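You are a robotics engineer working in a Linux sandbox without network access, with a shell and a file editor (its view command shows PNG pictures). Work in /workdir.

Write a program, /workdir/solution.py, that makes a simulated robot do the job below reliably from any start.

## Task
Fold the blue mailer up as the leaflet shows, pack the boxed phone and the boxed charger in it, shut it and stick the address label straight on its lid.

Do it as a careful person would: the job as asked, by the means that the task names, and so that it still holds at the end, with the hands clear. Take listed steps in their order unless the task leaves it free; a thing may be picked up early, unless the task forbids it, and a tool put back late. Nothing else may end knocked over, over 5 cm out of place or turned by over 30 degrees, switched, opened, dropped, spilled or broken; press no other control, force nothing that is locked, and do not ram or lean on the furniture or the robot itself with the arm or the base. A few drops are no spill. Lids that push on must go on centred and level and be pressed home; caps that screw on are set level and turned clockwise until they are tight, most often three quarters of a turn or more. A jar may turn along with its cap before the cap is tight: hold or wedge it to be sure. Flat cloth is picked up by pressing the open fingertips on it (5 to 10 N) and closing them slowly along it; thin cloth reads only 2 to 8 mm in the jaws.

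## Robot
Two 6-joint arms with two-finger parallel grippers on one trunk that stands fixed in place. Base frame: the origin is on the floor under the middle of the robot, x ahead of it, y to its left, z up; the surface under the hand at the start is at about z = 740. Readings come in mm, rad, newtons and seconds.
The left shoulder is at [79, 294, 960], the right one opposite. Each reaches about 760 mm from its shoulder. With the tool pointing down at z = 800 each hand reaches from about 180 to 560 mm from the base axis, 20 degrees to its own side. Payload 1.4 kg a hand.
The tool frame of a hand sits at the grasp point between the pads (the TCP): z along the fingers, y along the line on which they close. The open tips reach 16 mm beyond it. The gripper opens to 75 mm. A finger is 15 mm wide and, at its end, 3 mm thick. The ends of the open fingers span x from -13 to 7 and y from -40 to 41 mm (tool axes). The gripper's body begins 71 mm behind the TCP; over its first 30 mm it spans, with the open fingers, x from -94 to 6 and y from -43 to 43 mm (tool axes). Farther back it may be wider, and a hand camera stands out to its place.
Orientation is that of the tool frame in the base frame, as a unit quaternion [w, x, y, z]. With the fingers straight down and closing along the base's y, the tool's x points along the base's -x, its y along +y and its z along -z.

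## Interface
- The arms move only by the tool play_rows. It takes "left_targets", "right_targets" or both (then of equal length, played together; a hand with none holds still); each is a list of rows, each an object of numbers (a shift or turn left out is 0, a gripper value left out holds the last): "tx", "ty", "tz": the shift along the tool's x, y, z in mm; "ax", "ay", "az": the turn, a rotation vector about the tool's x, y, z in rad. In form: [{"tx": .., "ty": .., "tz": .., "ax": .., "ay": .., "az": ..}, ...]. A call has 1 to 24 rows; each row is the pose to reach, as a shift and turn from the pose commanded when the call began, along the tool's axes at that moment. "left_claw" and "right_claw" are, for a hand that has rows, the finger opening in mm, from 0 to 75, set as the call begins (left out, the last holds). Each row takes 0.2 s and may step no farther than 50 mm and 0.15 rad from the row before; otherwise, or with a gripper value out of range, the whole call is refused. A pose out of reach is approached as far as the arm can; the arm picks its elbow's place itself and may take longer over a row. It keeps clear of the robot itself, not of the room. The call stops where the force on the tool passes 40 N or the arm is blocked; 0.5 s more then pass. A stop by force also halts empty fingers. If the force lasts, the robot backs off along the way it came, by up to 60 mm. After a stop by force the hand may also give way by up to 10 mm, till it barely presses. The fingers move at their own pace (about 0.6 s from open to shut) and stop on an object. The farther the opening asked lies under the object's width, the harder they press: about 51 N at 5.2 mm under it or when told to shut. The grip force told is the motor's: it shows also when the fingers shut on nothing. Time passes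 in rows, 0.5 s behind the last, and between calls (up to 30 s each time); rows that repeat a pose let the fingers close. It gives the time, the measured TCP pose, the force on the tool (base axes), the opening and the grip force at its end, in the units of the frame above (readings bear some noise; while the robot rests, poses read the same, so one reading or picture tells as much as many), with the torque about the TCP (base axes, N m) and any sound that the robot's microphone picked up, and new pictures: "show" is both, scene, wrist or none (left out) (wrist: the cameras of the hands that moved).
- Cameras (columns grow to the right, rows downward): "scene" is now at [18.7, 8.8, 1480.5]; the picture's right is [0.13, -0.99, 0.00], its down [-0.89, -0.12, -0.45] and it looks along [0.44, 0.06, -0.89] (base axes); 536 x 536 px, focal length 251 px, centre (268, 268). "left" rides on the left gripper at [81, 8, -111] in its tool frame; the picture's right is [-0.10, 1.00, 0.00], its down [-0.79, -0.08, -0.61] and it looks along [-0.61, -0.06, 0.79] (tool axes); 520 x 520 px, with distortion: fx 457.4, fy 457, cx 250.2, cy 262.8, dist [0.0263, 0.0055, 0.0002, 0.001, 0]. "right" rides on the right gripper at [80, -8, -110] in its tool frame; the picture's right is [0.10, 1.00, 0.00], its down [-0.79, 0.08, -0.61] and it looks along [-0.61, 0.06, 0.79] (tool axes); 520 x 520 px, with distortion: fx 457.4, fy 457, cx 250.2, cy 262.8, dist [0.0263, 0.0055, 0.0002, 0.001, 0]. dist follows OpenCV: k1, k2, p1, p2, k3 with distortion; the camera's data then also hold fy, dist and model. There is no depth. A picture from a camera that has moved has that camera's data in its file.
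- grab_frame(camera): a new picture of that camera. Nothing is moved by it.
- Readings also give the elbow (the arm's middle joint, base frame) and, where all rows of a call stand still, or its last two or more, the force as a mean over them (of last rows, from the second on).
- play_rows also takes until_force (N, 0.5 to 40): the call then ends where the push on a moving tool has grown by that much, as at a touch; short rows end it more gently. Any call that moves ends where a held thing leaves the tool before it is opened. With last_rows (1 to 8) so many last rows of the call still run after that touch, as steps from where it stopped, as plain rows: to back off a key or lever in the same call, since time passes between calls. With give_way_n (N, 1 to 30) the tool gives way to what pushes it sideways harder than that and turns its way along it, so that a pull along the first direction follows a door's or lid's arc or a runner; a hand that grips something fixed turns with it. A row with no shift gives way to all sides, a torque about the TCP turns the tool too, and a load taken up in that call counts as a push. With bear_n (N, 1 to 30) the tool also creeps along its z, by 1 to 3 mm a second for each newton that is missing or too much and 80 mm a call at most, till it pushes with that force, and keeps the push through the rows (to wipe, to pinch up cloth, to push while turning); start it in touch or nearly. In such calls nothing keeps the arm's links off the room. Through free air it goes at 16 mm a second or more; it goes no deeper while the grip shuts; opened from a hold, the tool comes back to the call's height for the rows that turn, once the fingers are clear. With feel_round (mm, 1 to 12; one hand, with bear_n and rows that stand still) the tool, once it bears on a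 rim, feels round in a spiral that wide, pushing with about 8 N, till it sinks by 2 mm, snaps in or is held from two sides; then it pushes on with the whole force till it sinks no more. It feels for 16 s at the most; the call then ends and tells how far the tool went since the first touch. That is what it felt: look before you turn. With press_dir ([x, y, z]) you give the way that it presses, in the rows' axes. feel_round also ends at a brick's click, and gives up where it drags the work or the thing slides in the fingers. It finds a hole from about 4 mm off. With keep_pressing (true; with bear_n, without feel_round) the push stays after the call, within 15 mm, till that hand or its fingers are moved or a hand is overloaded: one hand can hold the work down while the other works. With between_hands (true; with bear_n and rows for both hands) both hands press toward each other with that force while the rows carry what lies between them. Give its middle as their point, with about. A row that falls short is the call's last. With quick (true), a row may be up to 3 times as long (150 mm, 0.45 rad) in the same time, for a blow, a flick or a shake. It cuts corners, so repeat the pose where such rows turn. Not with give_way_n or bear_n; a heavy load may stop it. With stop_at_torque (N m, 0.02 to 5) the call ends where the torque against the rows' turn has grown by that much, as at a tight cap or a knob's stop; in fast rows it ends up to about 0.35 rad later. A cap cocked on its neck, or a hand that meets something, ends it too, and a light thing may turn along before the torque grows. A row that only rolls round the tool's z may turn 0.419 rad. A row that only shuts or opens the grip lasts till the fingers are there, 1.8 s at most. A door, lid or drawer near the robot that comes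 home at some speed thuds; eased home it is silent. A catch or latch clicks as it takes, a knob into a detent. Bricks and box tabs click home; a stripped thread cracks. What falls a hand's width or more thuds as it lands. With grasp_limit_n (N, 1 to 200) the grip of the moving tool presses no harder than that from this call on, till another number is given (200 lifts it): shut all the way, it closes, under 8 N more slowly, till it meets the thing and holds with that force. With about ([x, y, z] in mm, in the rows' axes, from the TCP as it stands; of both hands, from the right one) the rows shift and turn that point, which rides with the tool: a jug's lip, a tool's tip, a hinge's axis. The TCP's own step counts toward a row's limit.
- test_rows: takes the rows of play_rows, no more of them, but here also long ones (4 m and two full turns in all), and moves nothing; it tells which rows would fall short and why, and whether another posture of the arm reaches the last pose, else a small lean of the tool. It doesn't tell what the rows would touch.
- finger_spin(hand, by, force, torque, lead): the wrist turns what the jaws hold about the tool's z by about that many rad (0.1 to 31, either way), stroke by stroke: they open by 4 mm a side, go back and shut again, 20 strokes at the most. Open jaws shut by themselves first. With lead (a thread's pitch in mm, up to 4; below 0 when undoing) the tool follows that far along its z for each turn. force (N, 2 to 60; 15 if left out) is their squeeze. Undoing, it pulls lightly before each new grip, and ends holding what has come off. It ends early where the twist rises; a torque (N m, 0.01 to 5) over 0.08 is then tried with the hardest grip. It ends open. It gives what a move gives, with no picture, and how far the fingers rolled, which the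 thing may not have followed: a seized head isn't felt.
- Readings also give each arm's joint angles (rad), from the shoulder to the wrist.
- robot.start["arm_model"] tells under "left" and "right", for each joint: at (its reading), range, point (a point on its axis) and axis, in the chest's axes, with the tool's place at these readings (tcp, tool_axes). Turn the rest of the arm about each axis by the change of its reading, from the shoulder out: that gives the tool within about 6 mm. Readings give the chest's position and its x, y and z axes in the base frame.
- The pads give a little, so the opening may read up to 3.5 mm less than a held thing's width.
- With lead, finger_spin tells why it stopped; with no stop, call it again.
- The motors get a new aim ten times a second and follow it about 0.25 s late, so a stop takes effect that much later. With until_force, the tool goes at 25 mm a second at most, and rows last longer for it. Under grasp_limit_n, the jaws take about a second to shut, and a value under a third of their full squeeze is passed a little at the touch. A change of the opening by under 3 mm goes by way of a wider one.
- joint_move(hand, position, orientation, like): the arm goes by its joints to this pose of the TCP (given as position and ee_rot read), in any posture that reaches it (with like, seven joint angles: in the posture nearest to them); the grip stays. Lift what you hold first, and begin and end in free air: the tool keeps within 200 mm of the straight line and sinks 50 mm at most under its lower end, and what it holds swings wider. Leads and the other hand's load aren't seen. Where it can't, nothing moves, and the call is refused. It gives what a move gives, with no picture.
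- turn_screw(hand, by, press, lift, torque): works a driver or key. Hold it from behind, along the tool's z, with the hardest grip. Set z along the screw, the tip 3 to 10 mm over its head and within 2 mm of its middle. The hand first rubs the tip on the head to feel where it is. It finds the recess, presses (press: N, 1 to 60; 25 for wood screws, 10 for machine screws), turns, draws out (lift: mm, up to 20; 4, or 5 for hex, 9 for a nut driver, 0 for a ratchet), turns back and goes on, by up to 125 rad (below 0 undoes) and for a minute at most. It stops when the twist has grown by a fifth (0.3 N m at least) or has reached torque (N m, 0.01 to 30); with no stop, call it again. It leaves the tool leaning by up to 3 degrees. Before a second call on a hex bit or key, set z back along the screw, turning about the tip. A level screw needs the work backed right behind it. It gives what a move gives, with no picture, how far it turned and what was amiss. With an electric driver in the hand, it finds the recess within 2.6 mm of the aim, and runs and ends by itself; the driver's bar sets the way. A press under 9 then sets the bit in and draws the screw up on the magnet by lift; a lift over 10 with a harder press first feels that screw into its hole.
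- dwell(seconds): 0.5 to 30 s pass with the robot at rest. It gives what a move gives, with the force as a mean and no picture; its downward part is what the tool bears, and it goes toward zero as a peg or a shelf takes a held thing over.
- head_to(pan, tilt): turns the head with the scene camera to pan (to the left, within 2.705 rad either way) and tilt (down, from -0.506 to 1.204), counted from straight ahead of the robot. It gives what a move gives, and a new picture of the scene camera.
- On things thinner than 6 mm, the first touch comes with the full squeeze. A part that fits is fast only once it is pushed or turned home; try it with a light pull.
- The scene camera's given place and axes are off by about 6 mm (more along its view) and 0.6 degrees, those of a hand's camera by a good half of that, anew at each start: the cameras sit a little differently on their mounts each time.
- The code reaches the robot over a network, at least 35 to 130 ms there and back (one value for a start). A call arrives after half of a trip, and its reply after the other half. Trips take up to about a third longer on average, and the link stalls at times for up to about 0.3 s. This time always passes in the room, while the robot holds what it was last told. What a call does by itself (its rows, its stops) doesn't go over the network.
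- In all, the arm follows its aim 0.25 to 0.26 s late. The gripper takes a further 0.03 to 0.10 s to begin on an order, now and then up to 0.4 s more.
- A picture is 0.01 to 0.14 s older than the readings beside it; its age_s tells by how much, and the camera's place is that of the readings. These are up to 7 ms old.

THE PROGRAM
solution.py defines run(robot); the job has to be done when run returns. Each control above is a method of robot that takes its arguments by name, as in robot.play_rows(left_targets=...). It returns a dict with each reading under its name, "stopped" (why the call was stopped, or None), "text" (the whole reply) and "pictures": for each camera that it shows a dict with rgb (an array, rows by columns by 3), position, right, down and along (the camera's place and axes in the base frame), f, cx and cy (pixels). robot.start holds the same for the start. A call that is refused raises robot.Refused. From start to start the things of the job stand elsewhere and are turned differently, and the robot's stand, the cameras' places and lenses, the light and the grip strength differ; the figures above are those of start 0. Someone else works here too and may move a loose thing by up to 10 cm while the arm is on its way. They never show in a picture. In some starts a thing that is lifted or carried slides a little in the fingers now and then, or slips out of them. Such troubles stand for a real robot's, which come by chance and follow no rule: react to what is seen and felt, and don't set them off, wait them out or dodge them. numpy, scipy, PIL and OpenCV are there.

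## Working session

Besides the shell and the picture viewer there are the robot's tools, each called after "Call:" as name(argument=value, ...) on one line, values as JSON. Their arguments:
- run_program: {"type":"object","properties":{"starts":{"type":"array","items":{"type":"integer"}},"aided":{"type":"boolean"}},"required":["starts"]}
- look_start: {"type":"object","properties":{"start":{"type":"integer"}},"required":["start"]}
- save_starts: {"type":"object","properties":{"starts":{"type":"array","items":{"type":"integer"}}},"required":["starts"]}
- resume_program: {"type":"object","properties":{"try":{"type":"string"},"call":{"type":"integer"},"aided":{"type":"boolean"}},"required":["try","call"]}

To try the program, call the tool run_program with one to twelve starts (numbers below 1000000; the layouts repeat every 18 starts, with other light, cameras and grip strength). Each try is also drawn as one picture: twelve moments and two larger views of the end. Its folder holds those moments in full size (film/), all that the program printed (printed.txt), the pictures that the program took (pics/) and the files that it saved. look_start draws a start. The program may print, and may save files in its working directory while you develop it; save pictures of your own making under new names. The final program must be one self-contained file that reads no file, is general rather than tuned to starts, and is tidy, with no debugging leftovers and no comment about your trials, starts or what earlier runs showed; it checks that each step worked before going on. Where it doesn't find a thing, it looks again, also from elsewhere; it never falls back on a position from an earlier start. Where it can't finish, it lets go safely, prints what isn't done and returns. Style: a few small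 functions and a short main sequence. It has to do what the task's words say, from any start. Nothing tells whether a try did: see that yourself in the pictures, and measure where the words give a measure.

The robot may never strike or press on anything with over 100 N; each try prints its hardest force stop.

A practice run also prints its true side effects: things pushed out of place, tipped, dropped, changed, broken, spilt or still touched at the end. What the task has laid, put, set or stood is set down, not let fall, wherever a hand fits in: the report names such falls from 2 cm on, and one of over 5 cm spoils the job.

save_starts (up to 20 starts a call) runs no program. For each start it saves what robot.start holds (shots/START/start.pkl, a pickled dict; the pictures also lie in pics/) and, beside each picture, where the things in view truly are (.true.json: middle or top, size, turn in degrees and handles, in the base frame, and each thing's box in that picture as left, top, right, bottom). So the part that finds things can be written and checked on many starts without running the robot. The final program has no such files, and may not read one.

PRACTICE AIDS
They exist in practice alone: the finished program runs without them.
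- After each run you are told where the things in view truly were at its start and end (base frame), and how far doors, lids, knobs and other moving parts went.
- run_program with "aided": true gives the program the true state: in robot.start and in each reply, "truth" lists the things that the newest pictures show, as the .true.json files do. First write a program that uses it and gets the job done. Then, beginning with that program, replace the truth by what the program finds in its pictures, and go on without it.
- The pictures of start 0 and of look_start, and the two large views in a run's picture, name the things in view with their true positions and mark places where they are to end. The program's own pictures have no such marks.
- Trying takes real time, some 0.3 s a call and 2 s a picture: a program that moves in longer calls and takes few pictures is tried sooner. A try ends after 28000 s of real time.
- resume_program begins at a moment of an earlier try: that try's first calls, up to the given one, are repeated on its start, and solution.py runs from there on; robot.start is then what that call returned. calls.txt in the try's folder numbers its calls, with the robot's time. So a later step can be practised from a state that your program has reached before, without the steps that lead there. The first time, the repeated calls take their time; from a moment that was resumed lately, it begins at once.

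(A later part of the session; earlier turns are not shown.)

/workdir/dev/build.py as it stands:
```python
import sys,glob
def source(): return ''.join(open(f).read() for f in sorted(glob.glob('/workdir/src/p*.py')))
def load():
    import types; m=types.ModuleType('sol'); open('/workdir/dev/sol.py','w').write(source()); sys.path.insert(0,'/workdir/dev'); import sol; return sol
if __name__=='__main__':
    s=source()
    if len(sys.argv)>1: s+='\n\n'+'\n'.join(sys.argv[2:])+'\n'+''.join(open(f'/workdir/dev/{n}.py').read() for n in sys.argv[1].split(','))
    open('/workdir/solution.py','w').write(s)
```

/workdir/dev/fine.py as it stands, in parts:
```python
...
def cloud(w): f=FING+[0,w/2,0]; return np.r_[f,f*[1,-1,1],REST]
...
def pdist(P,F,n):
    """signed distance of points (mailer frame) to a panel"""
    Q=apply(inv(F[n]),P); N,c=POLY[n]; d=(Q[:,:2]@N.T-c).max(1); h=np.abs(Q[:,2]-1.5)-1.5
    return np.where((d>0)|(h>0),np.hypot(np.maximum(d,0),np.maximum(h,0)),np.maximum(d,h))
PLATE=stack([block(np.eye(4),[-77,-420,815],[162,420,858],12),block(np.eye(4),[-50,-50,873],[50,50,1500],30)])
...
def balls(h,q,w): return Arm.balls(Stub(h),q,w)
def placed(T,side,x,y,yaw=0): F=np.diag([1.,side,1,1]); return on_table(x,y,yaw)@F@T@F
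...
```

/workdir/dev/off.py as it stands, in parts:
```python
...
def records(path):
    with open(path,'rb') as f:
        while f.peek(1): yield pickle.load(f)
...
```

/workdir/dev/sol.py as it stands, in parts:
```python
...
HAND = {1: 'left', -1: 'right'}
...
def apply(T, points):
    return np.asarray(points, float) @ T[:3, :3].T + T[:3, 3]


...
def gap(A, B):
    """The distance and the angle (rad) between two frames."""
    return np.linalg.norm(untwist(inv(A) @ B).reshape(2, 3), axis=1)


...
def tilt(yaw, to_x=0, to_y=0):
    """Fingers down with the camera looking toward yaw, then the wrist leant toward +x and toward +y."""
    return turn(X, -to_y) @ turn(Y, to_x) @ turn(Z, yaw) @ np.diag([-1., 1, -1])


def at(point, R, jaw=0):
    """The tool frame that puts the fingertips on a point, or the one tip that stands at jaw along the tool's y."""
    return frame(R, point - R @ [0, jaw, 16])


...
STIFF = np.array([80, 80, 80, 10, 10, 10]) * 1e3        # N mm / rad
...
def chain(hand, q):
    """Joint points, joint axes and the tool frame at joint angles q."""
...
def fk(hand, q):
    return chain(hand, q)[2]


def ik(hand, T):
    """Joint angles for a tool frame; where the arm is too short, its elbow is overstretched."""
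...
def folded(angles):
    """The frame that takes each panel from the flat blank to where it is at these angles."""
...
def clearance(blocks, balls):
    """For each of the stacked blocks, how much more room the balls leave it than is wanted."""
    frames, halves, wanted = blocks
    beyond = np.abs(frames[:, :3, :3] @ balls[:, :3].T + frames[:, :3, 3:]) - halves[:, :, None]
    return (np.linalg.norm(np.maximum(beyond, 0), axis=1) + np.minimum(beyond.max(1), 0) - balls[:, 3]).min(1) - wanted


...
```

```bash
cd /workdir; for s in 2 7 10 11; do grep -B2 -A1 "bear_down" runs/083_start$s/log.txt | grep -v '^--' | sed -E 's/ +/ /g; s/ (r.e|rw|Tk|r[oti])=-?[0-9]+//g; s/M\[[^]]*\]//' | cut -c1-130; done | head -48
```

```text
186 step/fold_back:1067 l [-3. 25.8 95.8] e[-13.6 2.4 -6.1] w0 g37 r4 |  F=16 B=119 Lid=6
187 step/fold_back:1068 l [ 5.7 20. 49.4] e[-8.4 0. 3.4] w0 g37 r6 |  F=17 B=135 Lid=2
188 fold_back/bear_down:967 l [ 1.4 21.1 45.9] e[-4.3 1.1 -3.5] w0 g37 r11 |  F=17 lbe=-4 B=139 Lid=2
189 fold_back/bear_down:967 l [-1.9 21.7 42. ] e[-3.3 0.7 -3.9] w0 g36 r13 |  F=17 lbe=-10 B=142 Lid=2
190 fold_back/bear_down:967 l [-6.4 22.7 37.3] e[-4.5 1. -4.6] w0 g37 r19 |  F=17 lbe=-16 B=145 Lid=2
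191 step/fold_back:1070 l [-2.2 19.4 41.1] e[ 4.2 -3.3 3.7] w0 g36 r7 |  F=17 lbe=-21 B=146 Lid=2
219 step/fold_front:1056 l [-18.4 11.3 25.2] e[-3.9 2.8 -7. ] w26 g2 r3 |  F=124 lbe=-7 B=55
220 step/fold_front:1057 l [-12.8 11.9 28.3] e[ 4.2 0.7 -1.7] w26 g1 r6 |  F=134 lbe=-7 B=58
221 fold_front/bear_down:967 l [-13. 10.8 27.2] e[-0.2 -1.1 -1.1] w26 g2 r9 |  F=136 lbe=-7 B=58
222 fold_front/bear_down:967 l [-11.5 11.5 25. ] e[ 1.5 0.7 -2.1] w26 g2 r17 |  lfe=-4 F=139 lbe=-7 B=58
223 fold_front/bear_down:967 l [-10.5 11.9 23.3] e[ 1. 0.4 -1.7] w26 g3 r20 |  lfe=-8 F=141 lbe=-7 B=58
224 step/fold_front:1059 l [-68.8 10.5 95.7] e[-0.3 -1.4 2.4] w25 g0 r2 |  F=77 lbe=-7 B=59
160 step/fold_back:1067 l [-0.6 28.1 94.4] e[-11.2 4.8 -7.5] w0 g42 r5 |  F=15 B=118 Lid=6
161 step/fold_back:1068 l [ 5.9 21.3 48.1] e[-8.2 1.3 2. ] w0 g42 r5 |  F=15 B=136
162 fold_back/bear_down:967 l [ 2.2 22.8 44.8] e[-3.7 1.5 -3.2] w0 g42 r10 |  F=15 lbe=-4 B=139
163 fold_back/bear_down:967 l [-0.9 23.6 40.7] e[-3.1 0.8 -4.1] w0 g41 r15 |  F=15 lbe=-9 B=142
164 fold_back/bear_down:967 l [-4.5 25. 36.5] e[-3.6 1.4 -4.2] w0 g42 r17 |  F=15 lbe=-15 B=145
165 step/fold_back:1070 l [-1. 21.5 41.7] e[ 3.5 -3.5 5.2] w0 g42 r6 |  F=15 lbe=-19 B=144
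193 step/fold_front:1056 l [-20.3 12.1 22.5] e[-3.8 4.9 -7.6] w25 g2 r5 |  F=124 lbe=-6 B=55
194 step/fold_front:1057 l [-16.2 12.6 26. ] e[ 2.6 0.6 -1.2] w25 g1 r5 |  F=134 lbe=-6 B=57
195 fold_front/bear_down:967 l [-16.9 11.1 24.3] e[-0.7 -1.5 -1.7] w25 g2 r16 |  F=136 lbe=-6 B=57
196 fold_front/bear_down:967 l [-15.4 11.7 22.5] e[ 1.5 0.6 -1.9] w25 g3 r19 |  lfe=-4 F=139 lbe=-6 B=57
197 fold_front/bear_down:967 l [-14.3 12.4 21.2] e[ 1.1 0.6 -1.3] w25 g4 r21 |  lfe=-7 F=141 lbe=-6 B=57
198 step/fold_front:1059 l [-71.3 12.2 91.5] e[ 1.1 -0.2 0.4] w25 g0 r4 |  F=75 lbe=-6 B=58
163 step/fold_back:1067 l [-4.3 26.7 94.9] e[-14.9 3.4 -7.1] w0 g35 r5 |  F=18 B=119 Lid=6
164 step/fold_back:1068 l [ 3.4 20.7 50. ] e[-10.8 0.7 3.9] w0 g35 r4 |  F=18 B=135 Lid=2
165 fold_back/bear_down:967 l [-1. 21.9 45.8] e[-4.4 1.2 -4.2] w0 g35 r7 |  F=18 lbe=-4 B=139 Lid=2
166 fold_back/bear_down:967 l [-4.7 22.6 42.2] e[-3.6 0.7 -3.6] w0 g35 r14 |  F=18 lbe=-8 B=142 Lid=2
167 fold_back/bear_down:967 l [-8.6 23.2 38. ] e[-3.9 0.6 -4.2] w0 g35 r17 |  F=18 lbe=-15 B=145 Lid=2
168 step/fold_back:1070 l [-4.5 20.7 41.7] e[ 4.1 -2.5 3.7] w0 g35 r6 |  F=18 lbe=-20 B=145 Lid=2
195 step/fold_front:1056 l [-12.3 11.3 26.9] e[ 5.2 1.4 -3.8] w25 g2 r6 |  F=134 lbe=-6 B=56
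196 step/fold_front:1057 l [-10.5 12.6 31.3] e[ 0.5 1.3 -0. ] w25 g2 r7 |  lfe=-2 F=137 lbe=-6 B=58
197 fold_front/bear_down:967 l [-11.6 11.4 30.7] e[-1.1 -1.1 -0.6] w25 g2 r7 |  lfe=-4 F=138 lbe=-6 B=58
198 fold_front/bear_down:967 l [-10.5 12.2 28.9] e[ 1.1 0.7 -1.8] w25 g3 r11 |  lfe=-5 F=140 lbe=-6 B=58
199 fold_front/bear_down:967 l [-9.6 12.3 26.4] e[ 0.9 0.2 -2.5] w25 g3 r21 |  lfe=-9 F=142 lbe=-6 B=58
200 step/fold_front:1059 l [-67.6 11.6 97.8] e[ 0.1 -0.7 1.4] w24 g0 r5 |  F=80 lbe=-6 B=58
181 step/fold_back:1067 l [-4.9 27.1 94.9] e[-15.5 3.8 -7. ] w0 g44 r5 |  F=16 B=119 Lid=6
182 step/fold_back:1068 l [ 3.9 21.5 50. ] e[-10.2 1.5 4. ] w0 g43 r7 |  F=17 B=135
183 fold_back/bear_down:967 l [-0.9 22.3 46.1] e[-4.8 0.8 -3.9] w0 g43 r11 |  F=17 B=139 lbe=-4
184 fold_back/bear_down:967 l [-5.6 23.6 40.9] e[-4.7 1.3 -5.2] w0 g43 r15 |  F=17 B=142 lbe=-9
185 fold_back/bear_down:967 l [-8.7 24.3 37.3] e[-3.1 0.7 -3.6] w0 g43 r16 |  F=17 B=145 lbe=-17
186 step/fold_back:1070 l [-3.3 21. 43.9] e[ 5.4 -3.4 6.6] w0 g43 r5 |  F=17 B=143 lbe=-19
214 step/fold_front:1056 l [-20.9 11.4 26.3] e[-3.3 3.5 -4. ] w25 g2 r5 |  F=124 B=56 lbe=-6
215 step/fold_front:1057 l [-16.8 11.9 29.1] e[ 2.7 0.6 -1.8] w25 g1 r5 |  F=134 B=57 lbe=-6
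216 fold_front/bear_down:967 l [-17.1 11.5 27.5] e[-0.3 -0.4 -1.6] w25 g2 r14 |  F=136 B=57 lbe=-6
217 fold_front/bear_down:967 l [-15.6 12.2 25.7] e[ 1.5 0.7 -1.8] w25 g2 r14 |  F=139 lfe=-4 B=57 lbe=-6
218 fold_front/bear_down:967 l [-14.7 12.9 24. ] e[ 0.9 0.7 -1.8] w25 g3 r20 |  F=141 lfe=-7 B=57 lbe=-6
219 step/fold_front:1059 l [-71.6 13.4 95.9] e[1.2 0.5 1.9] w24 g0 r4 |  F=76 B=58 lbe=-6
```

```bash
cd /workdir/dev; cat > t1.py <<'E'
from fine import *
from off import records
for r in ('087_start10','083_start11','083_start7'):
  for d in records(f'/workdir/runs/{r}/servo.pkl'):
    n,h,c,gq,q,aq,way,w,kw,f=d
    if 'seat' in c and w[2]<-10:
        b=balls(h,aq,3); print(n,h,w[:3],fk(h,gq)[:3,3],fk(h,aq)[:3,3],clearance(PLATE,b)[0]+12,b[np.argmin(b[:,0]+ (b[:,2]>900)*500)],f)
def aim(h,T,F):
    q=ik(h,T); p,a,tool=chain(h,q); give=(np.cross(a,apply(tool,16*Z)-p)@F)/STIFF; k=max(1,*gap(tool,fk(h,q+give))/[92,.3]); return q+give/k,k
for x0,lean,yaw in ((-16,-25,0),(-28,-15,0),(-34,-10,0),(-22,-20,0)):
    T=at([x0,90,24],tilt(yaw,lean,0)); P=apply(T,cloud(10)); F=folded({'back':90,'front':90})
    out=[]
    for s in (1,-1):
        for x in (340,362,377):
            q,k=aim(HAND[s],placed(T,s,x,35),np.array([0,0,-22.])); out.append((round(clearance(PLATE,balls(HAND[s],q,9))[0]+12),round(k,2)))
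    print(x0,lean,'lid',min(pdist(P,F,n).min() for n in ('lid',('wing',1),'back')).round(),'front',pdist(P,F,'front').min().round(),out)
E
python3 t1.py
```

```text
335 left [  0.    0.  -19.6] [359.3  85.9 770.9] [294.2 130.1 724.5] -2.3421886157447602 [183.7 127.7 825.7  24. ] [-1.6, 1.1, 23.2]
339 left [  0.    0.  -20.1] [358.2  84.3 770.9] [290.6 127.5 723.8] -5.928260040309567 [180.1 124.7 824.9  24. ] [-1.6, 1.5, 25.2]
343 left [  0.   0. -25.] [359.4  86.  770.9] [286.8 136.1 721.1] -7.0948943323091385 [178.9 131.5 824.9  24. ] [-1.4, -1.0, 25.9]
505 left [  0.    0.  -24.7] [367.1 163.  778.6] [286.3 199.8 734.7] -0.7761830227125301 [185.2 223.4 842.8  24. ] [5.3, -1.9, 12.7]
509 left [  0.   0. -25.] [366.5 161.6 778.7] [284.6 195.7 734.7] -2.478890045290825 [183.5 219.4 842.7  24. ] [4.7, -1.5, 15.9]
513 left [  0.   0. -25.] [366.5 161.7 778.6] [284.7 196.2 734.7] -2.072942927410793 [183.9 221.  842.8  24. ] [3.4, 0.2, 15.2]
317 left [  0.    0.  -19.5] [363.6 100.6 775.7] [300.4 141.3 731.1] 7.999601775095357 [194.  144.3 836.5  24. ] [1.1, -2.4, 18.7]
321 left [  0.   0. -25.] [362.4  98.7 775.7] [287.3 144.4 726.2] -1.506303313160231 [184.5 144.7 835.2  24. ] [-0.7, 0.2, 23.3]
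325 left [  0.   0. -25.] [363.7 100.8 775.7] [289.9 149.1 726.2] 1.3854686322046064 [187.4 149.  835.5  24. ] [0.6, -1.9, 25.3]
347 left [  0.   0. -25.] [359.9 100.1 775.7] [285.7 148.1 726.6] -2.662692081871654 [183.3 146.3 836.   24. ] [2.8, 0.4, 16.4]
351 left [  0.    0.  -24.7] [358.6  98.1 775.7] [283.1 143.5 726.5] -5.538881130343185 [180.5 142.  835.7  24. ] [4.1, 0.6, 19.1]
355 left [  0.   0. -25.] [358.6  98.1 775.7] [283.  144.2 726.6] -5.340544115814737 [180.7 144.1 836.   24. ] [4.0, -0.5, 18.2]
377 left [  0.   0. -25.] [360.8 101.  775.7] [286.5 148.8 726.6] -1.7467530070543091 [184.3 147.7 836.   24. ] [2.0, -1.4, 18.6]
381 left [  0.    0.  -24.1] [359.6  99.  775.7] [284.3 144.5 726.5] -4.455522066550714 [181.5 143.5 835.6  24. ] [4.1, 0.7, 20.2]
385 left [  0.   0. -25.] [359.5  99.  775.7] [283.9 144.8 726.6] -4.401174085299772 [181.6 145.6 836.   24. ] [3.8, -0.2, 21.3]
-16 -25 lid 17.0 front 8.0 [(-35, 1), (-21, 1), (-8, 1), (-36, 1), (-17, 1), (-3, 1)]
-28 -15 lid 10.0 front 5.0 [(-19, 1), (0, 1), (14, 1), (-18, 1), (2, 1), (16, 1)]
-34 -10 lid 7.0 front 3.0 [(-7, 1), (12, 1), (26, 1), (-8, 1), (13, 1), (27, 1)]
-22 -20 lid 14.0 front 7.0 [(-27, 1), (-11, 1), (3, 1), (-28, 1), (-8, 1), (6, 1)]
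```

```bash
cd /workdir; ls; wc -l src/*.py dev/*.py
```

```text
dev
pics
runs
shots
solution.py
src
start0
v
   297 src/p1_arm.py
   227 src/p2_world.py
   351 src/p3_see.py
   394 src/p4_fold.py
   195 src/p5_pack.py
   135 src/p6_main.py
    29 dev/box.py
     8 dev/build.py
    26 dev/clr.py
    19 dev/clr2.py
   144 dev/ctl.py
    67 dev/dry.py
    29 dev/earopt.py
    33 dev/errm.py
   205 dev/exp.py
    32 dev/fine.py
    35 dev/fitfk.py
    48 dev/geo.py
    47 dev/grid.py
   107 dev/h.py
    34 dev/holdopt.py
   107 dev/kin.py
    23 dev/lay.py
    24 dev/mkcal.py
    20 dev/off.py
    47 dev/opt.py
    35 dev/plan.py
    26 dev/raw.py
    33 dev/servo.py
  1599 dev/sol.py
    19 dev/srch.py
   405 dev/st.py
     3 dev/sub.py
    22 dev/sweep_back.py
    11 dev/t.py
    16 dev/t1.py
    11 dev/t2.py
     7 dev/t3.py
     3 dev/t4.py
    20 dev/tcal.py
    18 dev/tcal2.py
    75 dev/tmpl.py
    25 dev/ttrack.py
    19 dev/tv.py
    15 dev/vis0.py
    17 dev/x_lift.py
    13 dev/x_probe.py
    17 dev/x_pry.py
    12 dev/x_side.py
  5104 total
```

```bash
cd /workdir; cat src/p1_arm.py
```

```text
"""Fold a mailer, pack two boxed goods in it, shut it and label it, with two soft-jointed arms.

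Lengths are in mm, forces in N, joint angles in rad and all other angles in degrees.
"""
import re
from itertools import product

import cv2
import numpy as np
from scipy.sparse.csgraph import shortest_path
from scipy.spatial.distance import cdist
from scipy.spatial.transform import Rotation

TABLE = 740.
SIDE = {'left': 1, 'right': -1}
HAND = {1: 'left', -1: 'right'}
OTHER = {'left': 'right', 'right': 'left'}
X, Y, Z = np.eye(3)
NIL = np.zeros(3)


class Trouble(Exception):
    """A step did not go as it should."""


# ---------------------------------------------------------------- frames

def spin(vector):
    return cv2.Rodrigues(np.array(vector, float))[0]


def turn(axis, degrees):
    return spin(axis * np.radians(degrees))


def frame(R=np.eye(3), p=NIL):
    T = np.eye(4)
    T[:3, :3], T[:3, 3] = R, p
    return T


def inv(T):
    return frame(T[:3, :3].T, -T[:3, :3].T @ T[:3, 3])


def apply(T, points):
    return np.asarray(points, float) @ T[:3, :3].T + T[:3, 3]


def shift(T, x=0, y=0, z=0):
    return frame(p=[x, y, z]) @ T


def twist(v):
    return frame(spin(v[3:]), v[:3])


def untwist(T):
    return np.r_[T[:3, 3], Rotation.from_matrix(T[:3, :3]).as_rotvec()]


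def blend(A, B, t):
    return frame(A[:3, :3] @ spin(untwist(inv(A) @ B)[3:] * t), A[:3, 3] + t * (B[:3, 3] - A[:3, 3]))


def gap(A, B):
    """The distance and the angle (rad) between two frames."""
    return np.linalg.norm(untwist(inv(A) @ B).reshape(2, 3), axis=1)


def on_table(x, y, yaw=0):
    return frame(turn(Z, yaw), [x, y, TABLE])


def heading(T):
    return np.degrees(np.arctan2(T[1, 0], T[0, 0]))


def tilt(yaw, to_x=0, to_y=0):
    """Fingers down with the camera looking toward yaw, then the wrist leant toward +x and toward +y."""
    return turn(X, -to_y) @ turn(Y, to_x) @ turn(Z, yaw) @ np.diag([-1., 1, -1])


def at(point, R, jaw=0):
    """The tool frame that puts the fingertips on a point, or the one tip that stands at jaw along the tool's y."""
    return frame(R, point - R @ [0, jaw, 16])


def fractions(count):
    count = int(np.ceil(count - 1e-6))
    return np.arange(1, count + 1) / count


def lookup(key, rows):
    """The other columns of a table, where its first column reads key."""
    columns = np.array(rows, float).T
    return [np.interp(key, columns[0], column) for column in columns[1:]]


# ---------------------------------------------------------------- the arms

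Q_MIN = np.array([-2.583, -1.535, .4, -1.535, .035, -2.059])
Q_MAX = np.array([3.019, 2.059, 3.054, 1.535, 3.106, 2.059])
Q_MID = np.array([.4, .6, 1.5, 1., 1.57, 0])
FLANGE = np.array([[0., 0, 1], [0, 1, 0], [-1, 0, 0]])
STIFF = np.array([80, 80, 80, 10, 10, 10]) * 1e3        # N mm / rad
DRAG = np.array([6, 16, 11, 7, 3, 8]) * 1e-3            # how far friction makes each joint lag
# The error model: joint zeros, flex under weight, gains, backlash, the arm's mount and the camera's mount.
ERROR_SPREAD = np.r_[.01, .013, .013, .055, .03, .05, 0, .001, .002, .005, .007, .004, np.full(6, .004), np.full(6, .001),
                     2.5, 1.5, 2, .003, .003, .002, 4, 4, 4, .004, .004, .003]
ERROR_MEAN = np.r_[np.zeros(6), 0, .0012, .0007, .01, .009, .0035, 0, 0, 0, 0, -.005, 0, -.0027, np.full(5, -.0007), 0, 0, -1, 0, -.016, np.zeros(7)]
# The readings are made to hold at a home pose, so wrong joint zeros show as this shift of the left arm's mount.
HOME_SHIFT = np.array([[0, 0, 0, 235, 0, 0], [284, 0, 0, 0, -162, 41], [0, 0, 0, -42, 0, 0]])
# Balls (x, y, z, radius) that fill one finger and the rest of the hand, in the tool frame.
FINGER = np.array([[0, 1, 12, 5], [-2, 2, 2, 7], [-1, 4, -12, 8], [-18, 4, -12, 9], [-3, 6, -30, 10], [-20, 6, -30, 10],
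                   [-36, 6, -31, 10], [-8, 11, -53, 15], [-32, 11, -53, 15], [-56, 11, -55, 15]], float)
PALM = np.array([[x, y, -83, 22] for x in (-12, -44, -76) for y in (-28, 0, 28)]
                + [[-45, -47, -80, 16], [-45, 47, -80, 16], [-44, 0, -125, 33], [-44, 0, -168, 36], [88, 8, -121, 24],
                   [0, 0, -124, 9], [18, 2, -124, 9], [36, 4, -124, 9], [54, 6, -124, 9]], float)


def chain(hand, q):
    """Joint points, joint axes and the tool frame at joint angles q."""
    s = SIDE[hand]
    R0 = spin(-s * q[0] * Z)
    R3 = R0 @ spin((q[1] + q[2] + q[3] - np.pi / 2) * Y)
    R4 = R3 @ spin(s * (q[4] - np.pi / 2) * Z)
    R5 = R4 @ spin(-s * q[5] * X)
    points = np.cumsum([[60, 300 * s, 960], R0 @ [20, 0, 0], R0 @ spin(q[1] * Y) @ [0, 0, 264],
                        R0 @ spin((q[1] + q[2] - np.pi / 2) * Y) @ [245, 0, 60], R3 @ [74, 0, 0], NIL], axis=0)
    axes = np.array([-s * Z, R0[:, 1], R0[:, 1], R0[:, 1], s * R3[:, 2], -s * R4[:, 0]])
    return points, axes, frame(R5 @ FLANGE, points[5] + R5 @ [166.3, 0, -44])


def fk(hand, q):
    return chain(hand, q)[2]


def ik(hand, T):
    """Joint angles for a tool frame; where the arm is too short, its elbow is overstretched."""
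    s = SIDE[hand]
    wrist = apply(T, [-44, 0, -166.3]) - [60, 300 * s, 960]
    bearing = np.arctan2(wrist[1], wrist[0])
    M = spin(-bearing * Z) @ T[:3, :3] @ FLANGE.T
    yaw, pitch = np.arcsin(np.clip(M[1, 0], -1, 1)), np.arctan2(-M[0, 0], -M[2, 0]) + np.pi / 2
    N = spin(-yaw * Z) @ spin(-pitch * Y) @ M
    out, up = np.hypot(*wrist[:2]) - 20 - 74 * np.cos(pitch), wrist[2] + 74 * np.sin(pitch)
    fore = np.hypot(245, 60)
    cosine = (out ** 2 + up ** 2 - 264 ** 2 - fore ** 2) / (2 * 264 * fore)
    bend = np.arccos(max(cosine, -1)) if cosine < 1 else 1 - cosine
    shoulder = np.arctan2(out, up) - np.arctan2(fore * np.sin(bend), 264 + fore * np.cos(bend))
    elbow = bend + np.arctan2(60, 245)
    return np.array([-s * bearing, shoulder, elbow, pitch + np.pi / 2 - shoulder - elbow, np.pi / 2 + s * yaw,
                     -s * np.arctan2(N[2, 1], N[1, 1])])


def margin(hand, T):
    """How far the nearest joint is from its limit at this tool frame; below 0 when out of reach."""
    q = ik(hand, T)
    return min((q - Q_MIN).min(), (Q_MAX - q).min())


def within_reach(hand, T):
    """The tool frame T, leant a little about the fingertips if that is needed to keep the joints off their limits."""
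    for _ in range(8):
        if margin(hand, T) < .08:
            T = max((at(apply(T, 16 * Z), turn(axis, way) @ T[:3, :3]) for axis in (X, Y, Z) for way in (-2, 2)), key=lambda T: margin(hand, T))
    return T


def true_tool(hand, q, way, error):
    """Where the tool truly is at motor angles q, which last ran in the directions way."""
    points, axes, T = chain(hand, q)
    weight = np.zeros(6)
    spots = [*(points[1:4] + points[2:5]) / 2, apply(T, [-35, 0, -115])]
    for spot, mass, n in zip(spots, (1.4, 1., .5, .9), (2, 3, 4, 6)):
        lever = spot - points[:n]
        weight[:n] += mass * 9.81e-3 * (axes[:n, 1] * lever[:, 0] - axes[:n, 0] * lever[:, 1])
    bent = q + error[:6] + error[6:12] * weight + error[12:18] * (q - Q_MID) + error[18:24] * way
    return frame(p=points[0] + HOME_SHIFT @ error[:6] * [1, SIDE[hand], 1]) @ twist(error[24:30]) @ frame(p=-points[0]) @ fk(hand, bent)


def read_tool(reply, hand):
    return frame(Rotation.from_quat(np.roll(reply[hand + '_ee_rot'], -1)).as_matrix(), reply[hand + '_position'])


class Arm:
    """One arm: where it truly is (pose), where it shall be (goal), and the pose commanded for that (aim)."""

    def __init__(self, hand, reply):
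        self.hand, self.error, self.way, self.load = hand, ERROR_MEAN, np.zeros(6), np.zeros((0, 4))
        self.read(reply)
        self.rest(read_tool(reply, hand))

    def read(self, reply):
        self.q = ik(self.hand, read_tool(reply, self.hand))
        self.width, self.grip = reply[self.hand + '_width'], reply[self.hand + '_finger_force']

    def rest(self, aim, sure=True):
        self.aim, self.goal_q, self.wrench, self.sure = aim, ik(self.hand, aim), np.zeros(6), sure
        self.goal = true_tool(self.hand, self.goal_q, self.way, self.error)

    @property
    def pose(self):
        return true_tool(self.hand, self.q, self.way, self.error)

    def motors(self, T):
        q = wanted = ik(self.hand, T)
        for _ in range(3):
            q = q + wanted - ik(self.hand, true_tool(self.hand, q, self.way, self.error))
        return q

    def command(self, T, wrench):
        """The aim under which the soft joints hold the tool at T while its fingertips exert the wrench."""
        q = self.motors(T)
        self.way = np.clip(self.way + (q - self.goal_q) / 1.5e-3, -1, 1)
        self.goal, self.goal_q, self.wrench = T, q, wrench
        points, axes, tool = chain(self.hand, q)
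        give = (np.cross(axes, apply(tool, 16 * Z) - points) @ wrench[:3] + axes @ wrench[3:]) / STIFF
        give /= max(1, *gap(tool, fk(self.hand, q + give)) / [92, .3])
        return fk(self.hand, np.clip(q + DRAG * self.way + give, Q_MIN + .02, Q_MAX - .02))

    def mend(self):
        """The aim that takes out what the joints still miss of their goal."""
        miss = self.goal_q - self.q
        back = (miss * self.way < 0) & (np.abs(miss) > 2e-3)
        step = miss * ((miss * self.way > 0) | back) - 1.6 * DRAG * self.way * back
        self.way = np.where(back, -self.way, self.way)
        return fk(self.hand, np.clip(ik(self.hand, self.aim) + np.clip(step, -.04, .04), Q_MIN + .02, Q_MAX - .02))

    def balls(self, q, width):
        """Balls that fill the arm when its joints truly stand at q: fingers first, the upper arm last."""
        points, axes, T = chain(self.hand, q)
        jaw = FINGER + [0, width / 2, 0, 0]
        tool = np.vstack([jaw, jaw * [1, -1, 1, 1], self.load, PALM * [1, SIDE[self.hand], 1, 1]])
        links = np.vstack([points[4] + SIDE[self.hand] * 45 * axes[4], np.linspace(points[3], points[2], 7),
                           np.linspace(points[2], points[1], 6)[1:-1]])
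        return np.vstack([np.c_[apply(T, tool[:, :3]), tool[:, 3]], np.c_[links, np.full(len(links), 40)]])

    @property
    def shape(self):
        return self.balls(ik(self.hand, self.pose), self.width)


class Rig:
    """Both arms on the robot."""

    def __init__(self, robot):
        self.robot, self.heard = robot, ''
        self.arms = {hand: Arm(hand, robot.start) for hand in SIDE}

    def play(self, rows, **options):
        """Command rows of poses, for one hand or both, in as many steps and calls as the robot needs."""
        steps = [{hand: arm.aim for hand, arm in self.arms.items()}]
        for row in rows:
            last = steps[-1]
            parts = fractions(max(max(1, *gap(last[hand], T) / [49, .148]) for hand, T in row.items()))
            steps += [{**last, **{hand: blend(last[hand], T, part) for hand, T in row.items()}} for part in parts]
        for k in range(1, len(steps), 24):
            now = steps[k:k + 24]
            targets = {hand + '_targets': [dict(zip(('tx', 'ty', 'tz', 'ax', 'ay', 'az'), untwist(inv(steps[k - 1][hand]) @ step[hand]).tolist()))
                                           for step in now] for hand in rows[0]}
            reply = self.robot.play_rows(**targets, **options)
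            self.heard += reply['text']
            reset, short = 'now the measured' in reply['text'], 'out of reach' in reply['text'] and not reply['stopped']
            for hand, arm in self.arms.items():
                arm.read(reply)
                arm.aim = read_tool(reply, hand) if reset or short and hand in rows[0] else now[-1][hand]
            if 'left the tool' in (reply['stopped'] or '') and not short and not any(len(arm.load) for arm in self.arms.values()):
                return self.play(steps[k - 1 + min(len(now), int(re.findall(r'row (\d+)|$', reply['stopped'])[0] or 1)):], **options)
            if short or reply['stopped']:
                for hand in SIDE if reset else rows[0]:
                    self.arms[hand].rest(self.arms[hand].aim, sure=reset)
                raise Trouble(reply['stopped'] or 'an arm could not reach')

    def move(self, paths, step=10, jaws=None, hold=0, settle=0, grip=200):
        """Take one hand, or both in step, through lists of (true tool frame, wrench), by at most step mm a row."""
        arms, rows = [self.arms[hand] for hand in paths], []
        if min(margin(hand, T) for hand, path in paths.items() for T, _ in path) < -.15:
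            raise Trouble('a pose lies beyond the arm')
        for ends in zip(*paths.values()):
            legs = [(arm, arm.goal, arm.wrench, *end) for arm, end in zip(arms, ends)]
            count = max(max(1, *gap(A, B) / [step, min(.13, step / 100)], np.linalg.norm((g - f)[:3]) / 7) for _, A, f, B, g in legs)
            rows += [{arm.hand: arm.command(blend(A, B, t), f + (g - f) * t) for arm, A, f, B, g in legs} for t in fractions(count)]
        options = {} if jaws is None else {'grasp_limit_n': float(grip), **{hand + '_claw': float(jaws) for hand in paths}}
        self.play(rows + rows[-1:] * hold, **options)
        for _ in range(settle):
            self.play([{arm.hand: arm.mend() for arm in arms}])

    def swing(self, hand, T):
        """Go to T by the robot's own joint move, after which the commanded pose is known exactly."""
        arm = self.arms[hand]
        quaternion = np.roll(Rotation.from_matrix(T[:3, :3]).as_quat(), 1)
        before = arm.q
        arm.read(self.robot.joint_move(hand=hand, position=T[:3, 3].tolist(), orientation=quaternion.tolist()))
        arm.way = np.clip(arm.way + (arm.q - before) / 1.5e-3, -1, 1)
        arm.rest(T)
```

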